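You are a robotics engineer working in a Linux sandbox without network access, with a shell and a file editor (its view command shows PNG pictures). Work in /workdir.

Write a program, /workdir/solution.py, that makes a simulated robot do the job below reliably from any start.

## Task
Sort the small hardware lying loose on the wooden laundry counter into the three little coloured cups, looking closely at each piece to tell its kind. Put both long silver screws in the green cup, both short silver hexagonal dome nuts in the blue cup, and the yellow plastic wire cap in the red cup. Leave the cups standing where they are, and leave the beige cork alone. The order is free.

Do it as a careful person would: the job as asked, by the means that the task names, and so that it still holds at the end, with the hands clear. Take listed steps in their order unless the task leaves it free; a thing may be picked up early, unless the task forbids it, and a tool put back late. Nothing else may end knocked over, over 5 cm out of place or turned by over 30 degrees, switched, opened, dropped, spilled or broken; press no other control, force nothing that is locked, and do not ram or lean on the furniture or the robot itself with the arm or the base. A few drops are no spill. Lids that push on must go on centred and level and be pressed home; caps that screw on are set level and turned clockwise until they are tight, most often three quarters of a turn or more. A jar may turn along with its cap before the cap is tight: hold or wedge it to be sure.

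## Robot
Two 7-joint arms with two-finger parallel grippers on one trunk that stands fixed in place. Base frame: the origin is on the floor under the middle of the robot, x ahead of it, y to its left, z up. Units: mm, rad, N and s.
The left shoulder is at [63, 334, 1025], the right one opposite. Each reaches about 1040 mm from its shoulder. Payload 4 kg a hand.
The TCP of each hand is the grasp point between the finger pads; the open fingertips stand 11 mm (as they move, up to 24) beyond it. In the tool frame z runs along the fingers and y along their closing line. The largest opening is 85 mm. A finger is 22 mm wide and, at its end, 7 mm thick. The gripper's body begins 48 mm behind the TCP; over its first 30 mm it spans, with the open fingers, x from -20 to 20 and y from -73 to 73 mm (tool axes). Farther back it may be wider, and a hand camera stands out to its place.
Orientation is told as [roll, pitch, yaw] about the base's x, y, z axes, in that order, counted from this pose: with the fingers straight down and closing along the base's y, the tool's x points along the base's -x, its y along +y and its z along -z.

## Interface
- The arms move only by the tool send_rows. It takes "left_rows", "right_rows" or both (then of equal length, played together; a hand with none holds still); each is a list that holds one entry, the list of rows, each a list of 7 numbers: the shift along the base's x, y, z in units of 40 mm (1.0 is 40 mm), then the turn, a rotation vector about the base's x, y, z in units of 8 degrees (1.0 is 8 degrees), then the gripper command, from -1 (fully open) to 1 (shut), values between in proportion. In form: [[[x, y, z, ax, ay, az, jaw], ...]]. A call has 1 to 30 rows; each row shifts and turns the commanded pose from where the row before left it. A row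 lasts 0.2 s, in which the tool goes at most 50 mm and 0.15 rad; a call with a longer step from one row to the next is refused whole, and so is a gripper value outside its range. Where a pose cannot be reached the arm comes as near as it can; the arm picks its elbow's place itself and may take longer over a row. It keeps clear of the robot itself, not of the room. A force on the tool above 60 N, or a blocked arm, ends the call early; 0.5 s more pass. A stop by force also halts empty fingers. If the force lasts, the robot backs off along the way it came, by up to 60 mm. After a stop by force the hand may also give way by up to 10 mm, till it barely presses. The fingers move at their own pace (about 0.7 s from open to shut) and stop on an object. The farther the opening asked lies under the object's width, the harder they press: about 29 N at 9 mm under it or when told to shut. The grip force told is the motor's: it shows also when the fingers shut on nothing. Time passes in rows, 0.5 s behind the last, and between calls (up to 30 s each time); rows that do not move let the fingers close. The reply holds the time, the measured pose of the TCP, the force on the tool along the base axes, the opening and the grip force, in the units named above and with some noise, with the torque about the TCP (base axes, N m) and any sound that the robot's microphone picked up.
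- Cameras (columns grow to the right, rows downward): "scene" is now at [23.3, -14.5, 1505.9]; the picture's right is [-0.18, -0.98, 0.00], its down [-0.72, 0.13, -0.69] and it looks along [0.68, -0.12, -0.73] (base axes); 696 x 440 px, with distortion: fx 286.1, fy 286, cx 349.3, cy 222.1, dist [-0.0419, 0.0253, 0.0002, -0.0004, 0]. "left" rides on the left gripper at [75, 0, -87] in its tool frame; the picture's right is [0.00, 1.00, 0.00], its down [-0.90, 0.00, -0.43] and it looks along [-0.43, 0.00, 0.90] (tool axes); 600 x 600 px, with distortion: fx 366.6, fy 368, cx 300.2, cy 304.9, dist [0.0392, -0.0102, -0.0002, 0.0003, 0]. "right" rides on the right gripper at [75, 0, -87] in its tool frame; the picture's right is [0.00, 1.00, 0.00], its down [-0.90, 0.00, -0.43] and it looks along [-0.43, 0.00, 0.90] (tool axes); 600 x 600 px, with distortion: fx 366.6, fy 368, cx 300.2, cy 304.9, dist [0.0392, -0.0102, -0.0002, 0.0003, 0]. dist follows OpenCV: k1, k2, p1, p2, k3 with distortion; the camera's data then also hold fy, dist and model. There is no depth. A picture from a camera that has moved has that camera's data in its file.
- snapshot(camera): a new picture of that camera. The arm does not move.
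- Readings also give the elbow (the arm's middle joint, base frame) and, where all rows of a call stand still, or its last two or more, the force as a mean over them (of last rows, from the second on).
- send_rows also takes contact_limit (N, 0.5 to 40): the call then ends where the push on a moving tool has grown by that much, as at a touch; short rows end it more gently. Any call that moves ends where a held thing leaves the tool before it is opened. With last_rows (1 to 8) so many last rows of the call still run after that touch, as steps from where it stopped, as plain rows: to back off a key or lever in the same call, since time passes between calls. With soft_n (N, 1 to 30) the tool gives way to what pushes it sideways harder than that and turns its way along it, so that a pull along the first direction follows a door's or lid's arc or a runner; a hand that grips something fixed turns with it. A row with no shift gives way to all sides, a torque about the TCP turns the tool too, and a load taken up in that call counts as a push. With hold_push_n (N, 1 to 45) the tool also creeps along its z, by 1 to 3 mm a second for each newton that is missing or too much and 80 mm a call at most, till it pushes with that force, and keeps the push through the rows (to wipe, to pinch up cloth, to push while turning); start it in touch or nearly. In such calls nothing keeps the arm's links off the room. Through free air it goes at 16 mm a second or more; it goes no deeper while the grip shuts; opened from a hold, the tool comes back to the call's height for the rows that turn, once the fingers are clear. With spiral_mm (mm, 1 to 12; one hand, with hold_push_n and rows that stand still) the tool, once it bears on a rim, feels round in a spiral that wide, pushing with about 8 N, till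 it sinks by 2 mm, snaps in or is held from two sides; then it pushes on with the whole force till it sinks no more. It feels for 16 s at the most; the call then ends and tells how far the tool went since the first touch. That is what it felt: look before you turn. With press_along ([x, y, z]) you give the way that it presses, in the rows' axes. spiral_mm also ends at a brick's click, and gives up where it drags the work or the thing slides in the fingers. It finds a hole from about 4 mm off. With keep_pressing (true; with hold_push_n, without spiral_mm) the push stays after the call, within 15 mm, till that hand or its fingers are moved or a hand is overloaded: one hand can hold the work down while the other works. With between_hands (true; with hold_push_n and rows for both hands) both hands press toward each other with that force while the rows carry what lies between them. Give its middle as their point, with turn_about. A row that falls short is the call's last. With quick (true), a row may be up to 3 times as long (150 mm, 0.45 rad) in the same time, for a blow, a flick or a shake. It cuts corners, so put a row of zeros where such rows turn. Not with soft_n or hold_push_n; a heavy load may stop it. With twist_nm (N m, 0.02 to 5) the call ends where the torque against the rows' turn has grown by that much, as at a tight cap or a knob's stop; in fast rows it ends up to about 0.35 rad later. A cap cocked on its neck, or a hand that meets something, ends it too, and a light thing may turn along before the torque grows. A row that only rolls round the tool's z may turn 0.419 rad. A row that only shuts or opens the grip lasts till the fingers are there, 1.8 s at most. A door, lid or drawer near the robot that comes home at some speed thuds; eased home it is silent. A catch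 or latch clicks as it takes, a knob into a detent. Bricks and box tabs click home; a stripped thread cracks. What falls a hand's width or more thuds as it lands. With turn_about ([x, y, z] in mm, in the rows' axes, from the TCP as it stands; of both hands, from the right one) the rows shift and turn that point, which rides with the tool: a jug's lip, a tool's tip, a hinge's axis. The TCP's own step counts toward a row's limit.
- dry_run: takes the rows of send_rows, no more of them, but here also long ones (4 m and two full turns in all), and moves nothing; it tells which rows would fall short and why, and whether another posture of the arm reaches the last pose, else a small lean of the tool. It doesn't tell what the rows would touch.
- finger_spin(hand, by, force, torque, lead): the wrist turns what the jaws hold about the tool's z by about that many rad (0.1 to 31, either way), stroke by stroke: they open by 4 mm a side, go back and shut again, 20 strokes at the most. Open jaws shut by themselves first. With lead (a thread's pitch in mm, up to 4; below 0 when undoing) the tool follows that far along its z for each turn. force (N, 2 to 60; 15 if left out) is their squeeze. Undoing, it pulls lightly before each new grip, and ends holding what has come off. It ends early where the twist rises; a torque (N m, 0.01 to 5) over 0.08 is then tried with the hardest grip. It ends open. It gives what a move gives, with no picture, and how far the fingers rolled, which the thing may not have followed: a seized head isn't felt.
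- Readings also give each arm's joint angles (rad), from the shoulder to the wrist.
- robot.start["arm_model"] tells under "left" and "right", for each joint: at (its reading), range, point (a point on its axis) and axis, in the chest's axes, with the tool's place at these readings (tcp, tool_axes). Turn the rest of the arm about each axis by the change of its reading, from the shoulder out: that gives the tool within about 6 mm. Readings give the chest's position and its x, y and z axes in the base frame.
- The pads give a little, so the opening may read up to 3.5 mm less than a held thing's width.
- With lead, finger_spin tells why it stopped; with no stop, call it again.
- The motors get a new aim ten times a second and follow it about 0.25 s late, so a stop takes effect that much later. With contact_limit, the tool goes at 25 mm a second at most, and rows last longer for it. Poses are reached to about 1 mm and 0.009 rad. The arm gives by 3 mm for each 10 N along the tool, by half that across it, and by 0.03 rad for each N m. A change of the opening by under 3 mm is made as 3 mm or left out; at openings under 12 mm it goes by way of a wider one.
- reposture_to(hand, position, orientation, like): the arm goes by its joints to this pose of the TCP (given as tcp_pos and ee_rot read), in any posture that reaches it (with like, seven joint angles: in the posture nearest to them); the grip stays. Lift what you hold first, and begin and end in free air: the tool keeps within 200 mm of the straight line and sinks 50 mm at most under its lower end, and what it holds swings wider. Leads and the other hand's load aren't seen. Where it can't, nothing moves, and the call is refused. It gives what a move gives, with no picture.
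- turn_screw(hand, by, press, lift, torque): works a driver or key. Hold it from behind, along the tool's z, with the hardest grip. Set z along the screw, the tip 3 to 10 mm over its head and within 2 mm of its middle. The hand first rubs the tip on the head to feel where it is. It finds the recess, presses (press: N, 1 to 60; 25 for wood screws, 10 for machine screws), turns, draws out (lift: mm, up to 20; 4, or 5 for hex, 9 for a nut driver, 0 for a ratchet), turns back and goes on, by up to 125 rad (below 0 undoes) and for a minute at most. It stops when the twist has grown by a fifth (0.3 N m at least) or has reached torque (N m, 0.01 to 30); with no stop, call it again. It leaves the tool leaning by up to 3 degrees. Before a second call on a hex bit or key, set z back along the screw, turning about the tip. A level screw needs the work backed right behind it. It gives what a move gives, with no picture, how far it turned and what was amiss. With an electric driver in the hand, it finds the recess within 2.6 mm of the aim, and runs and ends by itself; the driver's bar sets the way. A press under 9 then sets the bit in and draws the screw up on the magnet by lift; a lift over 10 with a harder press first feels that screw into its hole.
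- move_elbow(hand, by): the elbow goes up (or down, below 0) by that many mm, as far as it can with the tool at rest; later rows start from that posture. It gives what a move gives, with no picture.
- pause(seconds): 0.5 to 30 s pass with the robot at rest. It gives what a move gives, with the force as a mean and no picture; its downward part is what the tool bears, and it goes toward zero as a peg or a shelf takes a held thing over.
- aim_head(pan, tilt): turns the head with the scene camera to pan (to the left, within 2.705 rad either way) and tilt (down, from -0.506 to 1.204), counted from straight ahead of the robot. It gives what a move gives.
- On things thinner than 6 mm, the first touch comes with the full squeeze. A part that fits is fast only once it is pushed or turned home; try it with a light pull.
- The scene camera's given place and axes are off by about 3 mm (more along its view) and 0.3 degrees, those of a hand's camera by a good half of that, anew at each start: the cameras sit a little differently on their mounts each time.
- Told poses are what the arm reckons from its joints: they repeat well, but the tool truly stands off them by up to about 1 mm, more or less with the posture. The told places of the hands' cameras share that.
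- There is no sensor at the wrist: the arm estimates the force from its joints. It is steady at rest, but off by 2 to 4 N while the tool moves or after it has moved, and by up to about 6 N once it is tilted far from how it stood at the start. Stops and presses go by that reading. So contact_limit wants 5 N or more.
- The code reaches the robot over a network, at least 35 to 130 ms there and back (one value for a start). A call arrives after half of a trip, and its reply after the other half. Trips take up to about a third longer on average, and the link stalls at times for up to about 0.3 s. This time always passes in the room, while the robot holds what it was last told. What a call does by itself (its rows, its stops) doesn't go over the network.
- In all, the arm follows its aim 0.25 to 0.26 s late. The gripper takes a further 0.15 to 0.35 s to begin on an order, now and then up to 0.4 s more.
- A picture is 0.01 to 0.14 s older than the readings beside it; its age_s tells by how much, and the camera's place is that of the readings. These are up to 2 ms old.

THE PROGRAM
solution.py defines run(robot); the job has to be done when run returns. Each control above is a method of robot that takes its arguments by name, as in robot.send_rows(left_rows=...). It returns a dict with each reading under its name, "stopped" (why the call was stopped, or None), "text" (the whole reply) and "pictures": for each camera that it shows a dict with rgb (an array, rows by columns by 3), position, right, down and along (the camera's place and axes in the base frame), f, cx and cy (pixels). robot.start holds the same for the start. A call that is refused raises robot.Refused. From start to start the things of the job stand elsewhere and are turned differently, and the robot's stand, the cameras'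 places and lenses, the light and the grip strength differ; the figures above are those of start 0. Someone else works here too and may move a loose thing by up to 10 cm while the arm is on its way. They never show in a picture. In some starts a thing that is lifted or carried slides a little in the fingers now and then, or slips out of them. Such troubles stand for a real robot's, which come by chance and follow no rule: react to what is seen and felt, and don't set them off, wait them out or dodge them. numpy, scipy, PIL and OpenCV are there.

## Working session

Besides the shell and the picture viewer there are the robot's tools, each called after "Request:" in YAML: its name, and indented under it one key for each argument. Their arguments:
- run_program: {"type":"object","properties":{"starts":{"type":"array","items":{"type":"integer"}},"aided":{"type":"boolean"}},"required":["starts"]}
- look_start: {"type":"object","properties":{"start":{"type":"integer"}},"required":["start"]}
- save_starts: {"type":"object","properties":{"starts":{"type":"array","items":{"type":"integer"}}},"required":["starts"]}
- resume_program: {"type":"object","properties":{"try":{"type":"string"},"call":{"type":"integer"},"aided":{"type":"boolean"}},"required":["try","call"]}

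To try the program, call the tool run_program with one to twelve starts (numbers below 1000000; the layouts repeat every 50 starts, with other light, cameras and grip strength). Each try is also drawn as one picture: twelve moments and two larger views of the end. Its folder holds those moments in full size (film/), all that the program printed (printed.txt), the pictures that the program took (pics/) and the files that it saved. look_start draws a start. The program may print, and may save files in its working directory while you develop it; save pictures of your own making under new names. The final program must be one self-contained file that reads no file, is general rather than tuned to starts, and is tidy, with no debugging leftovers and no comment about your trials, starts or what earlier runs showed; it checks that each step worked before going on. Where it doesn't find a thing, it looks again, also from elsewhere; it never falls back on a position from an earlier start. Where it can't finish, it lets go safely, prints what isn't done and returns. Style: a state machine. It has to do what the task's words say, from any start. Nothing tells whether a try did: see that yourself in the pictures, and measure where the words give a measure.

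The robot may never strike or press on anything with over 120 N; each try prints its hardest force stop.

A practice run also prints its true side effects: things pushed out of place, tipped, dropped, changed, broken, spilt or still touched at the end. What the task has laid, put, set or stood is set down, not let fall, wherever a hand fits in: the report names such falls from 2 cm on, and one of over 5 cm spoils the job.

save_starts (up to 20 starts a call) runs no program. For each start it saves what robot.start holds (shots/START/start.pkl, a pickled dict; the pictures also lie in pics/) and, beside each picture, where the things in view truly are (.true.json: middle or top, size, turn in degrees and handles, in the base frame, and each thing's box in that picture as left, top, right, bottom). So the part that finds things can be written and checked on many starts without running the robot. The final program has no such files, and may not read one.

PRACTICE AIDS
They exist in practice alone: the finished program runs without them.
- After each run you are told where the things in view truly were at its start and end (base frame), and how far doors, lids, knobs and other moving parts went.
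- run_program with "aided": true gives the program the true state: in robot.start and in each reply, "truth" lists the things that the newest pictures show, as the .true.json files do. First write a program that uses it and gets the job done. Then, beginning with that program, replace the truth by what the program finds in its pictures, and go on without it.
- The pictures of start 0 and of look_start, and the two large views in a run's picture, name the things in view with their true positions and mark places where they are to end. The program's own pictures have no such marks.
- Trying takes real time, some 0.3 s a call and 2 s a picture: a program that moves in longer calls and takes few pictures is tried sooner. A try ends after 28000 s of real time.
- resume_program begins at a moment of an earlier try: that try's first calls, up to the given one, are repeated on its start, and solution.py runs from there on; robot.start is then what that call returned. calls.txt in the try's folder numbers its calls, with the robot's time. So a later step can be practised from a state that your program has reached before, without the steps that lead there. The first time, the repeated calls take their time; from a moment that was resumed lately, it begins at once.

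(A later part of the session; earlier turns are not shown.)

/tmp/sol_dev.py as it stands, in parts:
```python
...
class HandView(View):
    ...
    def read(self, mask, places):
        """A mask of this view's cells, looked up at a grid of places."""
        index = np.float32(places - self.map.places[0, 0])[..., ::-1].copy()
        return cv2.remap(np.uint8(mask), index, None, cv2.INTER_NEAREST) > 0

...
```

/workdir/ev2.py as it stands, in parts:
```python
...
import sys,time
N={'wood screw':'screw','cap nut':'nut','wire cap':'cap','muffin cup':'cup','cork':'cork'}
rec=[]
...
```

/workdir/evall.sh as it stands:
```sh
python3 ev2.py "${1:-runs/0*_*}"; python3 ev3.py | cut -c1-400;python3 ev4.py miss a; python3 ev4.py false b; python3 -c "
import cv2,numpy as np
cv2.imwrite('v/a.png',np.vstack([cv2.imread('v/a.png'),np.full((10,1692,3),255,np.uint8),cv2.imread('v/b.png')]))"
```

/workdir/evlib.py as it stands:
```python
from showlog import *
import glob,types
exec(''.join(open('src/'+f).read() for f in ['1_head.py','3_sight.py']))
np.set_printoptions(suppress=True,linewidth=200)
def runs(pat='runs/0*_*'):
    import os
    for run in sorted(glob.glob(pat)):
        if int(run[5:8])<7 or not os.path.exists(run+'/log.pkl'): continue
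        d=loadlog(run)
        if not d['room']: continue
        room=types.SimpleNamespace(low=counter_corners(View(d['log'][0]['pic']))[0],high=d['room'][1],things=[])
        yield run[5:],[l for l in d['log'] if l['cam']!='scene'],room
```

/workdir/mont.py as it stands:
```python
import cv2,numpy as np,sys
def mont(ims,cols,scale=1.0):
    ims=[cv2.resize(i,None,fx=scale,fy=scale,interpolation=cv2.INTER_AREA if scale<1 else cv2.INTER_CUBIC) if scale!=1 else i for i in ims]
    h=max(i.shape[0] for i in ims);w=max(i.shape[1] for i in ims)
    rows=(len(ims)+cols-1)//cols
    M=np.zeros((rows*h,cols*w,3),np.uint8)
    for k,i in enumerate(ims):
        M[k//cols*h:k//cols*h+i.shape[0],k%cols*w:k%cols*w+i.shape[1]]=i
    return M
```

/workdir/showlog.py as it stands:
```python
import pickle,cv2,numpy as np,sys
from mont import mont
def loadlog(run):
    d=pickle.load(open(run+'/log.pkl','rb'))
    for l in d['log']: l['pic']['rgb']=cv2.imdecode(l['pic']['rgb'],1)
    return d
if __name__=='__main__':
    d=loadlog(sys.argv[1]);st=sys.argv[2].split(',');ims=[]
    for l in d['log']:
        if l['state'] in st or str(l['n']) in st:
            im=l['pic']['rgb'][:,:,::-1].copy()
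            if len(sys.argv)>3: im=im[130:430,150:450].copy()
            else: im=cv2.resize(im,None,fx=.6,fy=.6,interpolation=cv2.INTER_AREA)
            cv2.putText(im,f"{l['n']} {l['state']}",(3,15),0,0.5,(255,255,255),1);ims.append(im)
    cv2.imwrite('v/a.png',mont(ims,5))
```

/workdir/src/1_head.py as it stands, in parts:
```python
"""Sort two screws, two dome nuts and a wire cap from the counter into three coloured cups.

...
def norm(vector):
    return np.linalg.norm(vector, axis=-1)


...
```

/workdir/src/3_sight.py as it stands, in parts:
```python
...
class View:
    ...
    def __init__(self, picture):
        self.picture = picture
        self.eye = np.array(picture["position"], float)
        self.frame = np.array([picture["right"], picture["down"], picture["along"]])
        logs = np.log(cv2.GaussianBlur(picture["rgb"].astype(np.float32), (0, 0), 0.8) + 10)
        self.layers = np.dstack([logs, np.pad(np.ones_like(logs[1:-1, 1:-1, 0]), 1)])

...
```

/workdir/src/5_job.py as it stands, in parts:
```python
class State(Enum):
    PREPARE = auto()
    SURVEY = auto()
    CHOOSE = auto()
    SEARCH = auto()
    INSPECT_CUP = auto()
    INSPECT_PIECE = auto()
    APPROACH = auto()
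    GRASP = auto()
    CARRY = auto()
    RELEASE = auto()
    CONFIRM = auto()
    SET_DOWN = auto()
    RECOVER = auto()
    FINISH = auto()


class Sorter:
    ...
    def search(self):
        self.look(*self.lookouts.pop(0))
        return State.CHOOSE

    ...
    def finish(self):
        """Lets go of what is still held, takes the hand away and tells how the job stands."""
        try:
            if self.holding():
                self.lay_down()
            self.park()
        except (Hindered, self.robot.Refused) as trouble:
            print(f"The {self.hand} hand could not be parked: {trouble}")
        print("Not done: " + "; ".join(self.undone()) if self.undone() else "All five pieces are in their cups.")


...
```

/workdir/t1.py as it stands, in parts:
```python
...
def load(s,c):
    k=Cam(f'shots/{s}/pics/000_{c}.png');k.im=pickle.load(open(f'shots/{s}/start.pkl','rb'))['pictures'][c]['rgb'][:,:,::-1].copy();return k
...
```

View /workdir/v/a.png

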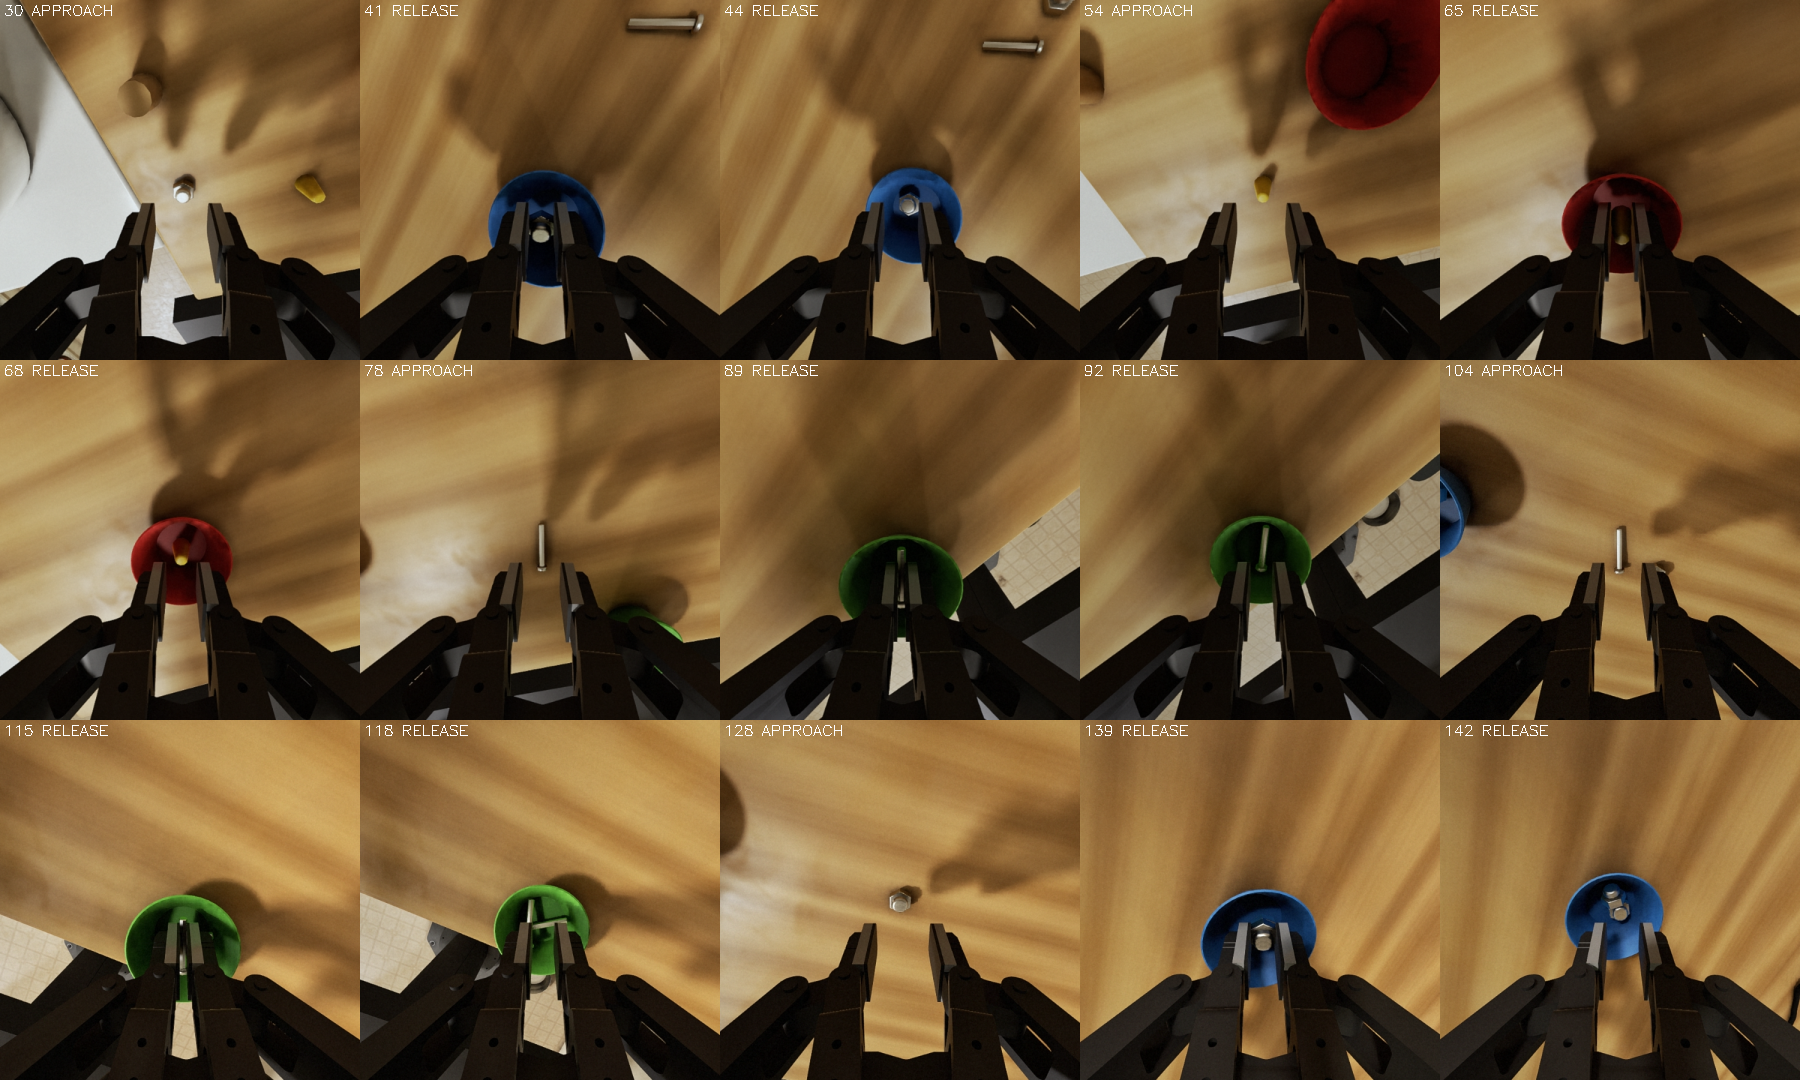

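```bash
cd /workdir; sed -i 's/if int(run\[5:8\])<7 or/if int(run[5:8])<7 or int(run[5:8])==11 or/' evlib.py; bash evall.sh 'runs/010*' | grep -v '^cork'
```

```text
screw SURVEY got 7/7 all 8/22 err [0.48 0.64] [0.88 0.68] [1.78 1.56] yaw -0.0 1.6 3 dbg [1. 1. 1.]
screw APPROACH got 0/0 all 4/4 err [0.08 0.55] [0.22 0.74] [0.3  1.32] yaw 0.2 0.5 1 dbg [1. 1. 1.]
screw CARRY got 1/1 all 1/1 err [ 1.51 -1.95] [0. 0.] [1.51 1.95] yaw 1.5 0.0 2 dbg [1. 1. 1.]
screw RELEASE got 1/1 all 2/2 err [ 1.84 -2.48] [0.03 0.04] [1.87 2.52] yaw 1.9 0.6 2 dbg [1. 1. 1.]
nut SURVEY got 6/7 all 7/28 err [-0.26 -0.13] [0.84 0.47] [1.54 0.87] yaw 0.4 1.0 2 dbg [1. 1. 1.]
nut APPROACH got 3/4 all 3/4 err [-0.17 -0.52] [0.45 0.72] [0.67 1.35] yaw -0.7 0.5 1 dbg [1. 1. 1.]
cap SURVEY got 3/3 all 3/14 err [-0.34 -0.42] [0.41 0.37] [0.7  0.77] yaw 0.0 0.0 0 dbg [1. 1. 1.]
cap APPROACH got 2/2 all 2/2 err [-0.18  0.19] [0.15 0.4 ] [0.33 0.59] yaw 0.0 0.0 0 dbg [1. 1. 1.]
cup SURVEY got 11/11 all 13/42 err [ 1.15 -0.51] [1.19 0.91] [4.27 1.71] yaw 0.0 0.0 0 dbg [0.25 0.68 0.97]
cup APPROACH got 1/1 all 2/3 err [ 0.18 -1.3 ] [0.41 0.6 ] [0.59 1.9 ] yaw 0.0 0.0 0 dbg [0.44 0.46 0.51]
cup CARRY got 0/0 all 10/10 err [ 0.01 -0.47] [0.17 0.45] [0.31 1.41] yaw 0.0 0.0 0 dbg [0.5  0.55 0.64]
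cup RELEASE got 0/0 all 18/19 err [-0.03 -0.39] [0.24 0.43] [0.57 1.27] yaw 0.0 0.0 0 dbg [0.47 0.53 0.56]
missed [('010_start10', 21, 'nut', 37), ('010_start10', 27, 'cup', 56), ('010_start10', 27, 'screw', 51), ('010_start10', 27, 'cup', 55), ('010_start10', 30, 'nut', 30), ('010_start3', 73, 'cap', 40)]
```

View /workdir/v/a.png

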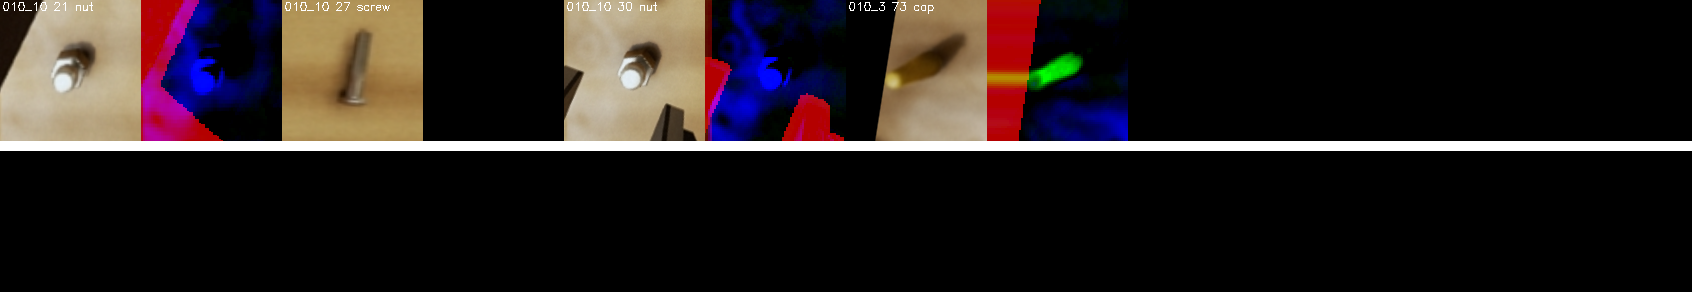

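```bash
cd /workdir; cat > chk.py <<'E'
from showlog import *
import glob,re,os
np.set_printoptions(suppress=True,linewidth=200,precision=1)
for run in sorted(glob.glob(sys.argv[1]),key=lambda r:(r[:8],int(r.split('start')[1]))):
    txt=open(run+'/printed.txt').read().splitlines()
    odd=[l[:170] for l in txt if not l.startswith((' ','STATE','END'))]
    stops=[re.sub(r' F\[.*el\[[^]]*\]','',l)[:190] for l in txt if l.startswith('  #') and not re.search(r'\] *$',l) and 'changed by as much' not in l]
    snd=[re.sub(r' F\[.*el\[[^]]*\]','',l)[:190] for l in txt if l.startswith('  #') and ('sound' in l or 'heard' in l)]
    falls=[float(re.findall(r'[-\d.]+',l.split('load')[1])[2]) for l in txt if l.startswith('   release')]
    st=[l.split()[1] for l in txt if l.startswith('STATE')]
    print('==',run[5:],'falls',falls,'tries',st.count('INSPECT_CUP'),'search',st.count('SEARCH'),'carry',st.count('CARRY'),'setdown',st.count('SET_DOWN'),'norefine',st.count('GRASP')-sum(l.startswith('   refine') for l in txt),'areas',[re.findall(r'[\d.]+',l)[0].split('.')[0] for l in txt if l.startswith('   area')])
    for l in odd+stops+snd:
        if not l.startswith('All five'): print('    ',l)
    if not any(l.startswith('All five') for l in odd): print('     NOT FINISHED')
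    if not os.path.exists(run+'/log.pkl'): continue
    d=pickle.load(open(run+'/log.pkl','rb'))
    known=[];ends={}
    for l in d['log']:
        T=[t for t in l['truth'] or [] if t['centre'][2]<1000]
        for t in T:
            if t['name'] in('muffin cup','cork') or t['name'].endswith(' can'):
                c=np.array(t['centre'])
                if not any(n==t['name'] and np.linalg.norm(c-k)<1.5 for n,k in known):
                    if sum(n==t['name'] for n,k in known)>=(3 if t['name']=='muffin cup' else 1): print('     moved',l['n'],l['state'],t['name'],c,t['tilt'],'by',min(np.linalg.norm(c-k) for n,k in known if n==t['name']).round())
                    known.append((t['name'],c))
        if l['state']=='CONFIRM':
            eye=np.array(l['pic']['position'][:2]);cups=[t for t in T if t['name']=='muffin cup']
            if cups:
                cup=min(cups,key=lambda t:np.linalg.norm(t['centre'][:2]-eye));c=np.array(cup['centre'])
                ins=[(t['name'].split()[1],int(np.linalg.norm(t['centre'][:2]-c[:2])),int(t['centre'][2]-900)) for t in T if t['name'] in('wood screw','cap nut','wire cap') and np.linalg.norm(t['centre'][:2]-c[:2])<33]
                if ins: ends[ins[0][0]]=ins
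    if ends: print('     in cups',list(ends.values()))
E
python3 chk.py 'runs/010*'
```

```text
== 010_start3 falls [14.8, 11.4, 12.1, 12.3, 17.5] tries 5 search 0 carry 5 setdown 0 norefine 0 areas ['222', '215', '105', '371', '353']
     survey: the right hand fell 15 mm short
     in cups [[('nut', 12, 13), ('nut', 2, 10)], [('screw', 5, 11), ('screw', 2, 9)], [('cap', 2, 15)]]
== 010_start10 falls [15.2, 13.0, 10.9, 14.7, 16.8] tries 5 search 0 carry 5 setdown 0 norefine 1 areas ['233', '112', '142', '211', '333']
     survey: stopped in row 11 (right hand): the arm was blocked (forearm on something outside); the commanded pose is now the measured one
       #5 send t20.3 r [508.6, -492.3, 1080.0] w85.1 stopped in row 11 (right hand): the arm was blocked (forearm on something outside); the commanded pose is now  
     in cups [[('nut', 11, 13), ('nut', 6, 10)], [('cap', 1, 15)], [('screw', 9, 13), ('screw', 2, 10)]]
```

Request:
run_program:
  starts: [0,2,4,5,6,7,8,9]
  aided: true

```text
start 0: the program ran to its end; ended at 253 s after 146 calls; force stops 0; side effects: none; picture: runs/012_start0/film.png
truly, at the start (base frame, mm): wood screw middle [631.0, -159.0, 903.0], turned 159.0 degrees; muffin cup middle [702.0, -233.0, 916.0], turned -17.0 degrees; wood screw middle [582.0, 19.0, 903.0], turned 167.0 degrees; cap nut middle [565.0, -258.0, 906.0], turned -146.0 degrees; muffin cup middle [817.0, -170.0, 916.0], turned 142.0 degrees; cap nut middle [683.0, -73.0, 906.0], turned -150.0 degrees; wire cap middle [611.0, -223.0, 911.0], turned 112.0 degrees; muffin cup middle [765.0, 18.0, 916.0], turned 160.0 degrees; empty root soda can middle [560.0, -510.0, 961.0], turned 120.0 degrees; cap nut middle [315.0, -600.0, 1155.0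], turned -177.0 degrees; nuts drawer middle [349.0, -622.0, 1162.0], slid to 0.0 (shut 0.0, open 100.0); felt pad middle [383.0, -600.0, 1283.0], turned 178.0 degrees; shelf pins drawer middle [349.0, -622.0, 1229.0], slid to 0.0 (shut 0.0, open 100.0); felt pad middle [315.0, -600.0, 1283.0], turned 177.0 degrees; felt pad middle [349.0, -618.0, 1283.0], turned 179.0 degrees; bumpers drawer middle [230.0, -622.0, 1162.0], slid to 0.0 (shut 0.0, open 100.0)
truly, at the end (base frame, mm): muffin cup middle [702.0, -233.0, 916.0], turned -17.0 degrees; wood screw middle [703.0, -234.0, 911.0], turned 98.0 degrees; muffin cup middle [817.0, -170.0, 916.0], turned 142.0 degrees; muffin cup middle [765.0, 18.0, 916.0], turned 160.0 degrees; shelf pin middle [315.0, -600.0, 1217.0], turned 176.0 degrees; cap nut middle [315.0, -600.0, 1155.0], turned -177.0 degrees; felt pad middle [315.0, -600.0, 1283.0], turned 177.0 degrees; felt pad middle [383.0, -600.0, 1283.0], turned 178.0 degrees; shelf pins drawer middle [349.0, -622.0, 1229.0], slid to 0.0 (shut 0.0, open 100.0); felt pad middle [349.0, -618.0, 1283.0], turned 179.0 degrees; nuts drawer middle [349.0, -622.0, 1162.0], slid to 0.0 (shut 0.0, open 100.0); wire caps drawer middle [230.0, -622.0, 1229.0], slid to 0.0 (shut 0.0, open 100.0); felt pads drawer middle [349.0, -622.0, 1295.0], slid to 0.0 (shut 0.0, open 100.0); bumpers drawer middle [230.0, -622.0, 1162.0], slid to 0.0 (shut 0.0, open 100.0); knobs drawer middle [230.0, -622.0, 1295.0], slid to 0.0 (shut 0.0, open 100.0); screws drawer middle [349.0, -622.0, 1362.0], slid to 0.0 (shut 0.0, open 100.0)
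truly, parts that move: nuts drawer slides from 0 (shut) to 100 (open) mm: 0 at the start, 0 to 0 on the way, 0 at the end; shelf pins drawer slides from 0 (shut) to 100 (open) mm: 0 at the start, 0 to 0 on the way, 0 at the end; bumpers drawer slides from 0 (shut) to 100 (open) mm: 0 at the start, 0 to 0 on the way, 0 at the end; wire caps drawer slides from 0 (shut) to 100 (open) mm: 0 at the start, 0 to 0 on the way, 0 at the end; felt pads drawer slides from 0 (shut) to 100 (open) mm: 0 at the start, 0 to 0 on the way, 0 at the end; left minus contact slides from 0 (shut) to 4 (open) mm: -0 at the start, -0 to -0 on the way, -0 at the end; right minus contact slides from 0 (shut) to 4 (open) mm: -0 at the start, -0 to -0 on the way, -0 at the end; peg drawer slides from 0 (shut) to 450 (open) mm: 0 at the start, 0 to 0 on the way, 0 at the end

start 2: the program ran to its end; ended at 259 s after 146 calls; force stops 0; side effects: none; picture: runs/012_start2/film.png
truly, at the start (base frame, mm): wood screw middle [581.0, -89.0, 903.0], turned 4.0 degrees; muffin cup middle [664.0, -141.0, 916.0], turned 18.0 degrees; wood screw middle [504.0, -330.0, 903.0], turned 130.0 degrees; cap nut middle [608.0, -390.0, 906.0], turned -178.0 degrees; muffin cup middle [745.0, -47.0, 916.0], turned 169.0 degrees; cap nut middle [514.0, 205.0, 906.0], turned -4.0 degrees; wire cap middle [551.0, -115.0, 911.0], turned -34.0 degrees; muffin cup middle [632.0, 70.0, 916.0], turned -131.0 degrees; cork middle [602.0, 180.0, 915.0], turned 90.0 degrees; empty root soda can middle [560.0, -510.0, 961.0], turned 120.0 degrees; empty lime fizz can middle [560.0, -600.0, 961.0], turned 90.0 degrees
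truly, at the end (base frame, mm): muffin cup middle [664.0, -141.0, 916.0], turned 18.0 degrees; wood screw middle [668.0, -144.0, 912.0], turned 128.0 degrees; cap nut middle [755.0, -54.0, 913.0], turned -116.0 degrees; muffin cup middle [745.0, -47.0, 916.0], turned 169.0 degrees; cap nut middle [745.0, -43.0, 910.0], turned -39.0 degrees; wire cap middle [641.0, 80.0, 916.0], turned -36.0 degrees; muffin cup middle [632.0, 70.0, 916.0], turned -131.0 degrees; shelf pins drawer middle [349.0, -622.0, 1229.0], slid to 0.0 (shut 0.0, open 100.0); nuts drawer middle [349.0, -622.0, 1162.0], slid to 0.0 (shut 0.0, open 100.0); magnets drawer middle [112.0, -623.0, 1162.0], slid to 0.0 (shut 0.0, open 100.0); empty root soda can middle [560.0, -510.0, 961.0], turned 120.0 degrees; wednesday morning slider middle [272.0, -681.0, 935.0], slid to 0.0 (shut 0.0, open 42.0); empty lime fizz can middle [560.0, -600.0, 961.0], turned 90.0 degrees
truly, parts that move: shelf pins drawer slides from 0 (shut) to 100 (open) mm: 0 at the start, 0 to 0 on the way, 0 at the end; nuts drawer slides from 0 (shut) to 100 (open) mm: 0 at the start, 0 to 0 on the way, 0 at the end; wednesday morning slider slides from 0 (shut) to 42 (open) mm: 0 at the start, 0 to 0 on the way, 0 at the end; left minus contact slides from 0 (shut) to 4 (open) mm: -0 at the start, -0 to -0 on the way, -0 at the end; right minus contact slides from 0 (shut) to 4 (open) mm: -0 at the start, -0 to -0 on the way, -0 at the end; peg drawer slides from 0 (shut) to 450 (open) mm: 0 at the start, 0 to 0 on the way, 0 at the end; iron heat dial turns from 0 (shut) to 270 (open) degrees: 0 at the start, 0 to 0 on the way, 0 at the end; tumble dryer start button slides from 0 (shut) to 2 (open) mm: -0 at the start,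 -0 to -0 on the way, -0 at the end

start 4: the program ran to its end; ended at 241 s after 146 calls; force stops 0; side effects: none; picture: runs/012_start4/film.png
truly, at the start (base frame, mm): wood screw middle [474.0, -342.0, 903.0], turned 83.0 degrees; muffin cup middle [596.0, -240.0, 916.0], turned 38.0 degrees; wood screw middle [504.0, -204.0, 903.0], turned 110.0 degrees; cap nut middle [552.0, -89.0, 906.0], turned 59.0 degrees; muffin cup middle [808.0, -175.0, 916.0], turned 149.0 degrees; cap nut middle [479.0, 163.0, 906.0], turned 159.0 degrees; wire cap middle [512.0, 225.0, 911.0], turned -106.0 degrees; muffin cup middle [644.0, -2.0, 916.0], turned 70.0 degrees; cork middle [608.0, 180.0, 915.0], turned 90.0 degrees; felt pad middle [315.0, -600.0, 1283.0], turned 177.0 degrees; cap nut middle [315.0, -600.0, 1155.0], turned -177.0 degrees; felt pad middle [383.0, -600.0, 1283.0], turned 178.0 degrees; door bumper middle [264.0, -600.0, 1153.0], turned 177.0 degrees; felt pad middle [349.0, -618.0, 1283.0], turned 179.0 degrees; shelf pins drawer middle [349.0, -622.0, 1229.0], slid to 0.0 (shut 0.0, open 100.0); door bumper middle [196.0, -600.0, 1153.0], turned 178.0 degrees
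truly, at the end (base frame, mm): muffin cup middle [596.0, -240.0, 916.0], turned 38.0 degrees; muffin cup middle [808.0, -174.0, 916.0], turned 151.0 degrees; cap nut middle [811.0, -178.0, 910.0], turned 145.0 degrees; wire cap middle [634.0, -8.0, 916.0], turned -109.0 degrees; muffin cup middle [644.0, -2.0, 916.0], turned 70.0 degrees; cap nut middle [315.0, -600.0, 1155.0], turned -177.0 degrees; shelf pin middle [383.0, -600.0, 1217.0], turned 177.0 degrees; felt pad middle [383.0, -600.0, 1283.0], turned 178.0 degrees; shelf pins drawer middle [349.0, -622.0, 1229.0], slid to 0.0 (shut 0.0, open 100.0); nuts drawer middle [349.0, -622.0, 1162.0], slid to 0.0 (shut 0.0, open 100.0); wire caps drawer middle [230.0, -622.0, 1229.0], slid to 0.0 (shut 0.0, open 100.0); felt pads drawer middle [349.0, -622.0, 1295.0], slid to 0.0 (shut 0.0, open 100.0); bumpers drawer middle [230.0, -622.0, 1162.0], slid to 0.0 (shut 0.0, open 100.0); screws drawer middle [349.0, -622.0, 1362.0], slid to 0.0 (shut 0.0, open 100.0); magnets drawer middle [112.0, -623.0, 1162.0], slid to 0.0 (shut 0.0, open 100.0); empty root soda can middle [560.0, -510.0, 961.0], turned 120.0 degrees
truly, parts that move: shelf pins drawer slides from 0 (shut) to 100 (open) mm: 0 at the start, 0 to 0 on the way, 0 at the end; felt pads drawer slides from 0 (shut) to 100 (open) mm: 0 at the start, 0 to 0 on the way, 0 at the end; nuts drawer slides from 0 (shut) to 100 (open) mm: 0 at the start, 0 to 0 on the way, 0 at the end; wire caps drawer slides from 0 (shut) to 100 (open) mm: 0 at the start, 0 to 0 on the way, 0 at the end; bumpers drawer slides from 0 (shut) to 100 (open) mm: 0 at the start, 0 to 0 on the way, 0 at the end; left minus contact slides from 0 (shut) to 4 (open) mm: -0 at the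 start, -0 to -0 on the way, -0 at the end; right minus contact slides from 0 (shut) to 4 (open) mm: -0 at the start, -0 to -0 on the way, -0 at the end; peg drawer slides from 0 (shut) to 450 (open) mm: 0 at the start, 0 to 0 on the way, 0 at the end

start 5: the program ran to its end; ended at 279 s after 165 calls; force stops 0; side effects: none; picture: runs/012_start5/film.png
truly, at the start (base frame, mm): wood screw middle [703.0, -199.0, 903.0], turned 59.0 degrees; muffin cup middle [627.0, -145.0, 916.0], turned 36.0 degrees; wood screw middle [710.0, -21.0, 903.0], turned 82.0 degrees; cap nut middle [534.0, -113.0, 906.0], turned -45.0 degrees; muffin cup middle [845.0, -79.0, 916.0], turned 134.0 degrees; cap nut middle [758.0, -51.0, 906.0], turned 137.0 degrees; wire cap middle [806.0, 69.0, 911.0], turned -170.0 degrees; muffin cup middle [729.0, 90.0, 916.0], turned -95.0 degrees; empty root soda can middle [560.0, -510.0, 961.0], turned 120.0 degrees; nuts drawer middle [349.0, -623.0, 1162.0], slid to 0.0 (shut 0.0, open 100.0)
truly, at the end (base frame, mm): muffin cup middle [627.0, -145.0, 916.0], turned 36.0 degrees; wood screw middle [627.0, -145.0, 907.0], turned 123.0 degrees; cap nut middle [846.0, -68.0, 911.0], turned -46.0 degrees; muffin cup middle [845.0, -79.0, 916.0], turned 134.0 degrees; cap nut middle [852.0, -85.0, 910.0], turned 152.0 degrees; wire cap middle [675.0, 118.0, 915.0], turned -172.0 degrees; muffin cup middle [674.0, 117.0, 916.0], turned -96.0 degrees; shelf pin middle [315.0, -600.0, 1217.0], turned 176.0 degrees; cap nut middle [315.0, -600.0, 1155.0], turned -177.0 degrees; felt pad middle [383.0, -600.0, 1283.0], turned 178.0 degrees; shelf pins drawer middle [349.0, -623.0, 1229.0], slid to 0.0 (shut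 0.0, open 100.0); felt pad middle [349.0, -618.0, 1283.0], turned 179.0 degrees; nuts drawer middle [349.0, -623.0, 1162.0], slid to 0.0 (shut 0.0, open 100.0); wire caps drawer middle [230.0, -623.0, 1229.0], slid to 0.0 (shut 0.0, open 100.0); felt pads drawer middle [349.0, -623.0, 1295.0], slid to 0.0 (shut 0.0, open 100.0); bumpers drawer middle [230.0, -623.0, 1162.0], slid to 0.0 (shut 0.0, open 100.0)
truly, parts that move: nuts drawer slides from 0 (shut) to 100 (open) mm: 0 at the start, 0 to 0 on the way, 0 at the end; shelf pins drawer slides from 0 (shut) to 100 (open) mm: 0 at the start, 0 to 0 on the way, 0 at the end; left minus contact slides from 0 (shut) to 4 (open) mm: -0 at the start, -0 to -0 on the way, -0 at the end; right minus contact slides from 0 (shut) to 4 (open) mm: -0 at the start, -0 to -0 on the way, -0 at the end; peg drawer slides from 0 (shut) to 450 (open) mm: 0 at the start, 0 to 0 on the way, 0 at the end; iron heat dial turns from 0 (shut) to 270 (open) degrees: 0 at the start, 0 to 0 on the way, 0 at the end; wire caps drawer slides from 0 (shut) to 100 (open) mm: 0 at the start, 0 to 0 on the way, 0 at the end; felt pads drawer slides from 0 (shut) to 100 (open) mm: 0 at the start, 0 to 0 on the way, 0 at the end

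start 6: the program ran to its end; ended at 277 s after 153 calls; force stops 0; side effects: none; picture: runs/012_start6/film.png
truly, at the start (base frame, mm): wood screw middle [607.0, -245.0, 903.0], turned 24.0 degrees; muffin cup middle [758.0, -238.0, 916.0], turned 153.0 degrees; wood screw middle [607.0, -153.0, 903.0], turned 117.0 degrees; cap nut middle [705.0, -406.0, 906.0], turned -112.0 degrees; muffin cup middle [827.0, -117.0, 916.0], turned 120.0 degrees; cap nut middle [609.0, 159.0, 906.0], turned 145.0 degrees; wire cap middle [593.0, 77.0, 911.0], turned 116.0 degrees; muffin cup middle [701.0, 45.0, 916.0], turned 119.0 degrees; empty root soda can middle [560.0, -510.0, 961.0], turned 120.0 degrees; cap nut middle [315.0, -600.0, 1155.0], turned -177.0 degrees; shelf pin middle [383.0, -600.0, 1217.0], turned 177.0 degrees; shelf pin middle [315.0, -600.0, 1217.0], turned 176.0 degrees; door bumper middle [264.0, -600.0, 1153.0], turned 177.0 degrees; nuts drawer middle [349.0, -622.0, 1162.0], slid to 0.0 (shut 0.0, open 100.0); felt pad middle [383.0, -600.0, 1283.0], turned 178.0 degrees; shelf pins drawer middle [349.0, -622.0, 1229.0], slid to 0.0 (shut 0.0, open 100.0)
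truly, at the end (base frame, mm): muffin cup middle [758.0, -238.0, 916.0], turned 153.0 degrees; wood screw middle [759.0, -239.0, 911.0], turned 99.0 degrees; cap nut middle [826.0, -106.0, 913.0], turned 11.0 degrees; muffin cup middle [827.0, -117.0, 916.0], turned 120.0 degrees; cap nut middle [830.0, -122.0, 910.0], turned 136.0 degrees; wire cap middle [713.0, 41.0, 917.0], turned 104.0 degrees; muffin cup middle [701.0, 45.0, 916.0], turned 119.0 degrees; shelf pin middle [383.0, -600.0, 1217.0], turned 177.0 degrees; shelf pins drawer middle [349.0, -622.0, 1229.0], slid to 0.0 (shut 0.0, open 100.0); nuts drawer middle [349.0, -622.0, 1162.0], slid to 0.0 (shut 0.0, open 100.0); felt pads drawer middle [349.0, -622.0, 1295.0], slid to 0.0 (shut 0.0, open 100.0); magnets drawer middle [112.0, -623.0, 1162.0], slid to 0.0 (shut 0.0, open 100.0); empty root soda can middle [560.0, -510.0, 961.0], turned 120.0 degrees; wednesday morning slider middle [272.0, -681.0, 935.0], slid to 0.0 (shut 0.0, open 42.0); empty lime fizz can middle [560.0, -600.0, 961.0], turned 90.0 degrees; tuesday evening slider middle [170.0, -681.0, 967.0], slid to 0.0 (shut 0.0, open 42.0)
truly, parts that move: nuts drawer slides from 0 (shut) to 100 (open) mm: 0 at the start, 0 to 0 on the way, 0 at the end; shelf pins drawer slides from 0 (shut) to 100 (open) mm: 0 at the start, 0 to 0 on the way, 0 at the end; wire caps drawer slides from 0 (shut) to 100 (open) mm: 0 at the start, 0 to 0 on the way, 0 at the end; felt pads drawer slides from 0 (shut) to 100 (open) mm: 0 at the start, 0 to 0 on the way, 0 at the end; wednesday morning slider slides from 0 (shut) to 42 (open) mm: 0 at the start, 0 to 0 on the way, 0 at the end; left minus contact slides from 0 (shut) to 4 (open) mm: -0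 at the start, -0 to -0 on the way, -0 at the end; right minus contact slides from 0 (shut) to 4 (open) mm: -0 at the start, -0 to -0 on the way, -0 at the end; peg drawer slides from 0 (shut) to 450 (open) mm: 0 at the start, 0 to 0 on the way, 0 at the end

start 7: the program ran to its end; ended at 253 s after 146 calls; force stops 0; side effects: none; picture: runs/012_start7/film.png
truly, at the start (base frame, mm): wood screw middle [566.0, -169.0, 903.0], turned 44.0 degrees; muffin cup middle [714.0, -267.0, 916.0], turned 98.0 degrees; wood screw middle [600.0, -231.0, 903.0], turned -80.0 degrees; cap nut middle [746.0, -462.0, 906.0], turned -38.0 degrees; muffin cup middle [734.0, -163.0, 916.0], turned 172.0 degrees; cap nut middle [760.0, 54.0, 906.0], turned 41.0 degrees; wire cap middle [735.0, -17.0, 911.0], turned -150.0 degrees; muffin cup middle [676.0, 15.0, 916.0], turned 101.0 degrees; cork middle [639.0, 130.0, 915.0], turned 90.0 degrees; door bumper middle [246.0, -650.0, 1153.0], turned 178.0 degrees; nuts drawer middle [399.0, -672.0, 1162.0], slid to 0.0 (shut 0.0, open 100.0); wire cap middle [246.0, -650.0, 1226.0], turned -179.0 degrees; spare drawer knob middle [314.0, -650.0, 1292.0], turned 175.0 degrees; shelf pins drawer middle [399.0, -672.0, 1229.0], slid to 0.0 (shut 0.0, open 100.0); empty root soda can middle [610.0, -560.0, 961.0], turned 120.0 degrees; bumpers drawer middle [280.0, -672.0, 1162.0], slid to 0.0 (shut 0.0, open 100.0)
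truly, at the end (base frame, mm): wood screw middle [715.0, -268.0, 911.0], turned 96.0 degrees; muffin cup middle [714.0, -267.0, 916.0], turned 98.0 degrees; wood screw middle [716.0, -267.0, 917.0], turned -83.0 degrees; cap nut middle [729.0, -152.0, 911.0], turned 48.0 degrees; muffin cup middle [734.0, -163.0, 916.0], turned 172.0 degrees; cap nut middle [742.0, -162.0, 910.0], turned 24.0 degrees; wire cap middle [676.0, 17.0, 915.0], turned -103.0 degrees; muffin cup middle [676.0, 15.0, 916.0], turned 101.0 degrees; door bumper middle [314.0, -650.0, 1153.0], turned 177.0 degrees; cap nut middle [365.0, -650.0, 1155.0], turned -177.0 degrees; felt pad middle [365.0, -650.0, 1283.0], turned 177.0 degrees; wire caps drawer middle [280.0, -672.0, 1229.0], slid to 0.0 (shut 0.0, open 100.0); bumpers drawer middle [280.0, -672.0, 1162.0], slid to 0.0 (shut 0.0, open 100.0); felt pad middle [433.0, -650.0, 1283.0], turned 178.0 degrees; knobs drawer middle [280.0, -672.0, 1295.0], slid to 0.0 (shut 0.0, open 100.0); shelf pins drawer middle [399.0, -672.0, 1229.0], slid to 0.0 (shut 0.0, open 100.0)
truly, parts that move: nuts drawer slides from 0 (shut) to 100 (open) mm: 0 at the start, 0 to 0 on the way, 0 at the end; shelf pins drawer slides from 0 (shut) to 100 (open) mm: 0 at the start, 0 to 0 on the way, 0 at the end; bumpers drawer slides from 0 (shut) to 100 (open) mm: 0 at the start, 0 to 0 on the way, 0 at the end; wire caps drawer slides from 0 (shut) to 100 (open) mm: 0 at the start, 0 to 0 on the way, 0 at the end; knobs drawer slides from 0 (shut) to 100 (open) mm: 0 at the start, 0 to 0 on the way, 0 at the end; left minus contact slides from 0 (shut) to 4 (open) mm: -0 at the start, -0 to -0 on the way, -0 at the end; right minus contact slides from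 0 (shut) to 4 (open) mm: -0 at the start, -0 to -0 on the way, -0 at the end; peg drawer slides from 0 (shut) to 450 (open) mm: 0 at the start, 0 to 0 on the way, 0 at the end

start 8: the program ran to its end; ended at 267 s after 151 calls; force stops 0; side effects: none; picture: runs/012_start8/film.png
truly, at the start (base frame, mm): wood screw middle [755.0, -108.0, 903.0], turned 9.0 degrees; muffin cup middle [851.0, -327.0, 916.0], turned -113.0 degrees; wood screw middle [653.0, -75.0, 903.0], turned 145.0 degrees; cap nut middle [788.0, -376.0, 906.0], turned -15.0 degrees; muffin cup middle [861.0, -180.0, 916.0], turned -158.0 degrees; cap nut middle [672.0, 99.0, 906.0], turned 40.0 degrees; wire cap middle [688.0, 135.0, 911.0], turned -155.0 degrees; muffin cup middle [835.0, -59.0, 916.0], turned 167.0 degrees; shelf pins drawer middle [349.0, -622.0, 1229.0], slid to 0.0 (shut 0.0, open 100.0); nuts drawer middle [349.0, -622.0, 1162.0], slid to 0.0 (shut 0.0, open 100.0)
truly, at the end (base frame, mm): muffin cup middle [851.0, -327.0, 916.0], turned -113.0 degrees; wood screw middle [855.0, -326.0, 911.0], turned 178.0 degrees; cap nut middle [873.0, -187.0, 913.0], turned -66.0 degrees; muffin cup middle [861.0, -180.0, 916.0], turned -158.0 degrees; cap nut middle [866.0, -175.0, 910.0], turned 29.0 degrees; wire cap middle [843.0, -59.0, 915.0], turned -150.0 degrees; muffin cup middle [835.0, -59.0, 916.0], turned 167.0 degrees; cap nut middle [315.0, -600.0, 1155.0], turned -177.0 degrees; shelf pin middle [383.0, -600.0, 1217.0], turned 177.0 degrees; shelf pins drawer middle [349.0, -622.0, 1229.0], slid to 0.0 (shut 0.0, open 100.0); nuts drawer middle [349.0, -622.0, 1162.0], slid to 0.0 (shut 0.0, open 100.0); felt pads drawer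 middle [349.0, -622.0, 1295.0], slid to 0.0 (shut 0.0, open 100.0); bumpers drawer middle [230.0, -622.0, 1162.0], slid to 0.0 (shut 0.0, open 100.0); magnets drawer middle [112.0, -623.0, 1162.0], slid to 0.0 (shut 0.0, open 100.0); empty root soda can middle [560.0, -510.0, 961.0], turned 120.0 degrees; wednesday morning slider middle [272.0, -681.0, 935.0], slid to 0.0 (shut 0.0, open 42.0)
truly, parts that move: shelf pins drawer slides from 0 (shut) to 100 (open) mm: 0 at the start, 0 to 0 on the way, 0 at the end; nuts drawer slides from 0 (shut) to 100 (open) mm: 0 at the start, 0 to 0 on the way, 0 at the end; felt pads drawer slides from 0 (shut) to 100 (open) mm: 0 at the start, 0 to 0 on the way, 0 at the end; bumpers drawer slides from 0 (shut) to 100 (open) mm: 0 at the start, 0 to 0 on the way, 0 at the end; left minus contact slides from 0 (shut) to 4 (open) mm: -0 at the start, -0 to -0 on the way, -0 at the end; right minus contact slides from 0 (shut) to 4 (open) mm: -0 at the start, -0 to -0 on the way, -0 at the end; peg drawer slides from 0 (shut) to 450 (open) mm: 0 at the start, 0 to 0 on the way, 0 at the end; iron heat dial turns from 0 (shut) to 270 (open) degrees: 0 at the start, 0 to 0 on the way, 0 at the end

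start 9: the program ran to its end; ended at 256 s after 146 calls; force stops 0; side effects: none; picture: runs/012_start9/film.png
truly, at the start (base frame, mm): wood screw middle [656.0, -358.0, 903.0], turned 96.0 degrees; muffin cup middle [759.0, -357.0, 916.0], turned 172.0 degrees; wood screw middle [613.0, -45.0, 903.0], turned 81.0 degrees; cap nut middle [514.0, -188.0, 906.0], turned -23.0 degrees; muffin cup middle [771.0, -158.0, 916.0], turned 53.0 degrees; cap nut middle [766.0, 122.0, 906.0], turned -120.0 degrees; wire cap middle [590.0, 93.0, 911.0], turned 82.0 degrees; muffin cup middle [720.0, -55.0, 916.0], turned 16.0 degrees; empty root soda can middle [560.0, -510.0, 961.0], turned 120.0 degrees; cap nut middle [315.0, -600.0, 1155.0], turned -177.0 degrees; nuts drawer middle [349.0, -623.0, 1162.0], slid to 0.0 (shut 0.0, open 100.0); felt pad middle [383.0, -600.0, 1283.0], turned 178.0 degrees; shelf pins drawer middle [349.0, -623.0, 1229.0], slid to 0.0 (shut 0.0, open 100.0); felt pad middle [315.0, -600.0, 1283.0], turned 177.0 degrees; felt pad middle [349.0, -618.0, 1283.0], turned 179.0 degrees; bumpers drawer middle [230.0, -623.0, 1162.0], slid to 0.0 (shut 0.0, open 100.0)
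truly, at the end (base frame, mm): muffin cup middle [759.0, -357.0, 916.0], turned 172.0 degrees; muffin cup middle [771.0, -158.0, 916.0], turned 53.0 degrees; cap nut middle [775.0, -160.0, 910.0], turned -139.0 degrees; wire cap middle [734.0, -50.0, 917.0], turned 79.0 degrees; muffin cup middle [720.0, -55.0, 916.0], turned 16.0 degrees; cap nut middle [315.0, -600.0, 1155.0], turned -177.0 degrees; felt pad middle [315.0, -600.0, 1283.0], turned 177.0 degrees; door bumper middle [264.0, -600.0, 1153.0], turned 177.0 degrees; felt pad middle [383.0, -600.0, 1283.0], turned 178.0 degrees; shelf pins drawer middle [349.0, -623.0, 1229.0], slid to 0.0 (shut 0.0, open 100.0); felt pad middle [349.0, -618.0, 1283.0], turned 179.0 degrees; nuts drawer middle [349.0, -623.0, 1162.0], slid to 0.0 (shut 0.0, open 100.0); wire caps drawer middle [230.0, -623.0, 1229.0], slid to 0.0 (shut 0.0, open 100.0); felt pads drawer middle [349.0, -623.0, 1295.0], slid to 0.0 (shut 0.0, open 100.0); bumpers drawer middle [230.0, -623.0, 1162.0], slid to 0.0 (shut 0.0, open 100.0); knobs drawer middle [230.0, -623.0, 1295.0], slid to 0.0 (shut 0.0, open 100.0)
truly, parts that move: nuts drawer slides from 0 (shut) to 100 (open) mm: 0 at the start, 0 to 0 on the way, 0 at the end; shelf pins drawer slides from 0 (shut) to 100 (open) mm: 0 at the start, 0 to 0 on the way, 0 at the end; bumpers drawer slides from 0 (shut) to 100 (open) mm: 0 at the start, 0 to 0 on the way, 0 at the end; wire caps drawer slides from 0 (shut) to 100 (open) mm: 0 at the start, 0 to 0 on the way, 0 at the end; felt pads drawer slides from 0 (shut) to 100 (open) mm: 0 at the start, 0 to 0 on the way, 0 at the end; left minus contact slides from 0 (shut) to 4 (open) mm: -0 at the start, -0 to -0 on the way,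 -0 at the end; right minus contact slides from 0 (shut) to 4 (open) mm: -0 at the start, -0 to -0 on the way, -0 at the end; peg drawer slides from 0 (shut) to 450 (open) mm: 0 at the start, 0 to 0 on the way, 0 at the end
```

```bash
cd /workdir; python3 chk.py 'runs/012*'; for s in 5 6 8; do echo start $s; grep '^STATE' runs/012_start$s/printed.txt | cut -d' ' -f2,3 | tr '\n' ' ' | sed 's/INSPECT_/I/g'; echo; done
```

```text
== 012_start0 falls [12.0, 16.2, 11.0, 16.5, 17.8] tries 5 search 0 carry 5 setdown 0 norefine 0 areas ['136', '230', '202', '93', '316']
     in cups [[('screw', 3, 17), ('screw', 1, 11)], [('nut', 14, 16), ('nut', 4, 10)], [('cap', 9, 15)]]
== 012_start2 falls [16.9, 10.3, 14.1, 10.3, 19.3] tries 5 search 0 carry 5 setdown 0 norefine 0 areas ['215', '157', '268', '350', '335']
     in cups [[('nut', 12, 13), ('nut', 4, 10)], [('screw', 1, 7), ('screw', 5, 12)], [('cap', 13, 16)]]
== 012_start4 falls [13.3, 17.0, 18.3, 10.8, 10.7] tries 5 search 0 carry 5 setdown 0 norefine 0 areas ['282', '225', '342', '157', '344']
     in cups [[('cap', 11, 16)], [('nut', 12, 13), ('nut', 5, 10)], [('screw', 6, 11), ('screw', 2, 11)]]
== 012_start5 falls [13.7, 11.3, 16.0, 20.3, 10.5] tries 6 search 0 carry 6 setdown 1 norefine 1 areas ['106', '163', '222', '285', '296']
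     moved 29 APPROACH muffin cup [674. 117. 916.] 0 by 61.0
     in cups [[('cap', 1, 15)], [('screw', 6, 11), ('screw', 0, 7)], [('nut', 11, 11), ('nut', 9, 10)]]
== 012_start6 falls [17.1, 13.2, 10.9, 11.6, 19.9] tries 5 search 0 carry 5 setdown 0 norefine 0 areas ['254', '255', '168', '283', '408']
     in cups [[('nut', 11, 13), ('nut', 5, 10)], [('cap', 12, 17)], [('screw', 3, 17), ('screw', 1, 11)]]
== 012_start7 falls [13.9, 10.0, 10.4, 10.0, 14.2] tries 5 search 0 carry 5 setdown 0 norefine 0 areas ['236', '99', '201', '176', '346']
     in cups [[('nut', 12, 11), ('nut', 8, 10)], [('cap', 2, 15)], [('screw', 1, 11), ('screw', 2, 17)]]
== 012_start8 falls [15.1, 16.0, 11.7, 13.1, 17.5] tries 5 search 0 carry 6 setdown 0 norefine 0 areas ['115', '218', '126', '332', '355']
     in cups [[('cap', 8, 15)], [('nut', 13, 13), ('nut', 7, 10)], [('screw', 7, 11), ('screw', 4, 11)]]
== 012_start9 falls [17.3, 13.0, 10.2, 16.8, 11.1] tries 5 search 0 carry 5 setdown 0 norefine 0 areas ['230', '225', '130', '323', '256']
     in cups [[('nut', 12, 13), ('nut', 4, 10)], [('cap', 14, 17)], [('screw', 4, 12), ('screw', 2, 8)]]
start 5
PREPARE 0 SURVEY 4 CHOOSE 22 ICUP 22 IPIECE 24 APPROACH 26 GRASP 29 CARRY 35 SET_DOWN 35 CHOOSE 41 ICUP 41 IPIECE 43 APPROACH 45 GRASP 48 CARRY 54 RELEASE 56 CONFIRM 62 CHOOSE 65 ICUP 65 IPIECE 69 APPROACH 71 GRASP 74 CARRY 80 RELEASE 82 CONFIRM 88 CHOOSE 91 ICUP 91 IPIECE 93 APPROACH 95 GRASP 98 CARRY 104 RELEASE 106 CONFIRM 112 CHOOSE 115 ICUP 115 IPIECE 117 APPROACH 119 GRASP 122 CARRY 128 RELEASE 130 CONFIRM 136 CHOOSE 139 ICUP 139 IPIECE 141 APPROACH 143 GRASP 146 CARRY 152 RELEASE 154 CONFIRM 160 CHOOSE 163 FINISH 163 
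start 6
PREPARE 0 SURVEY 4 CHOOSE 22 ICUP 22 IPIECE 26 APPROACH 28 GRASP 31 CARRY 37 RELEASE 39 CONFIRM 45 CHOOSE 48 ICUP 48 IPIECE 52 APPROACH 54 GRASP 57 CARRY 63 RELEASE 65 CONFIRM 71 CHOOSE 74 ICUP 74 IPIECE 78 APPROACH 80 GRASP 83 CARRY 89 RELEASE 91 CONFIRM 97 CHOOSE 100 ICUP 100 IPIECE 102 APPROACH 104 GRASP 107 CARRY 113 RELEASE 115 CONFIRM 121 CHOOSE 124 ICUP 124 IPIECE 126 APPROACH 128 GRASP 131 CARRY 137 RELEASE 139 CONFIRM 148 CHOOSE 151 FINISH 151 
start 8
PREPARE 0 SURVEY 4 CHOOSE 22 ICUP 22 IPIECE 24 APPROACH 26 GRASP 31 CARRY 37 RELEASE 39 CONFIRM 45 CHOOSE 48 ICUP 48 IPIECE 50 APPROACH 52 GRASP 55 CARRY 61 RELEASE 63 CONFIRM 69 CHOOSE 72 ICUP 72 IPIECE 74 APPROACH 76 GRASP 79 CARRY 85 RELEASE 87 CONFIRM 93 CHOOSE 96 ICUP 96 IPIECE 98 APPROACH 100 GRASP 103 CARRY 109 RELEASE 111 CONFIRM 117 CHOOSE 120 ICUP 120 IPIECE 122 APPROACH 124 GRASP 127 CARRY 133 CARRY 135 RELEASE 137 CONFIRM 146 CHOOSE 149 FINISH 149 
```

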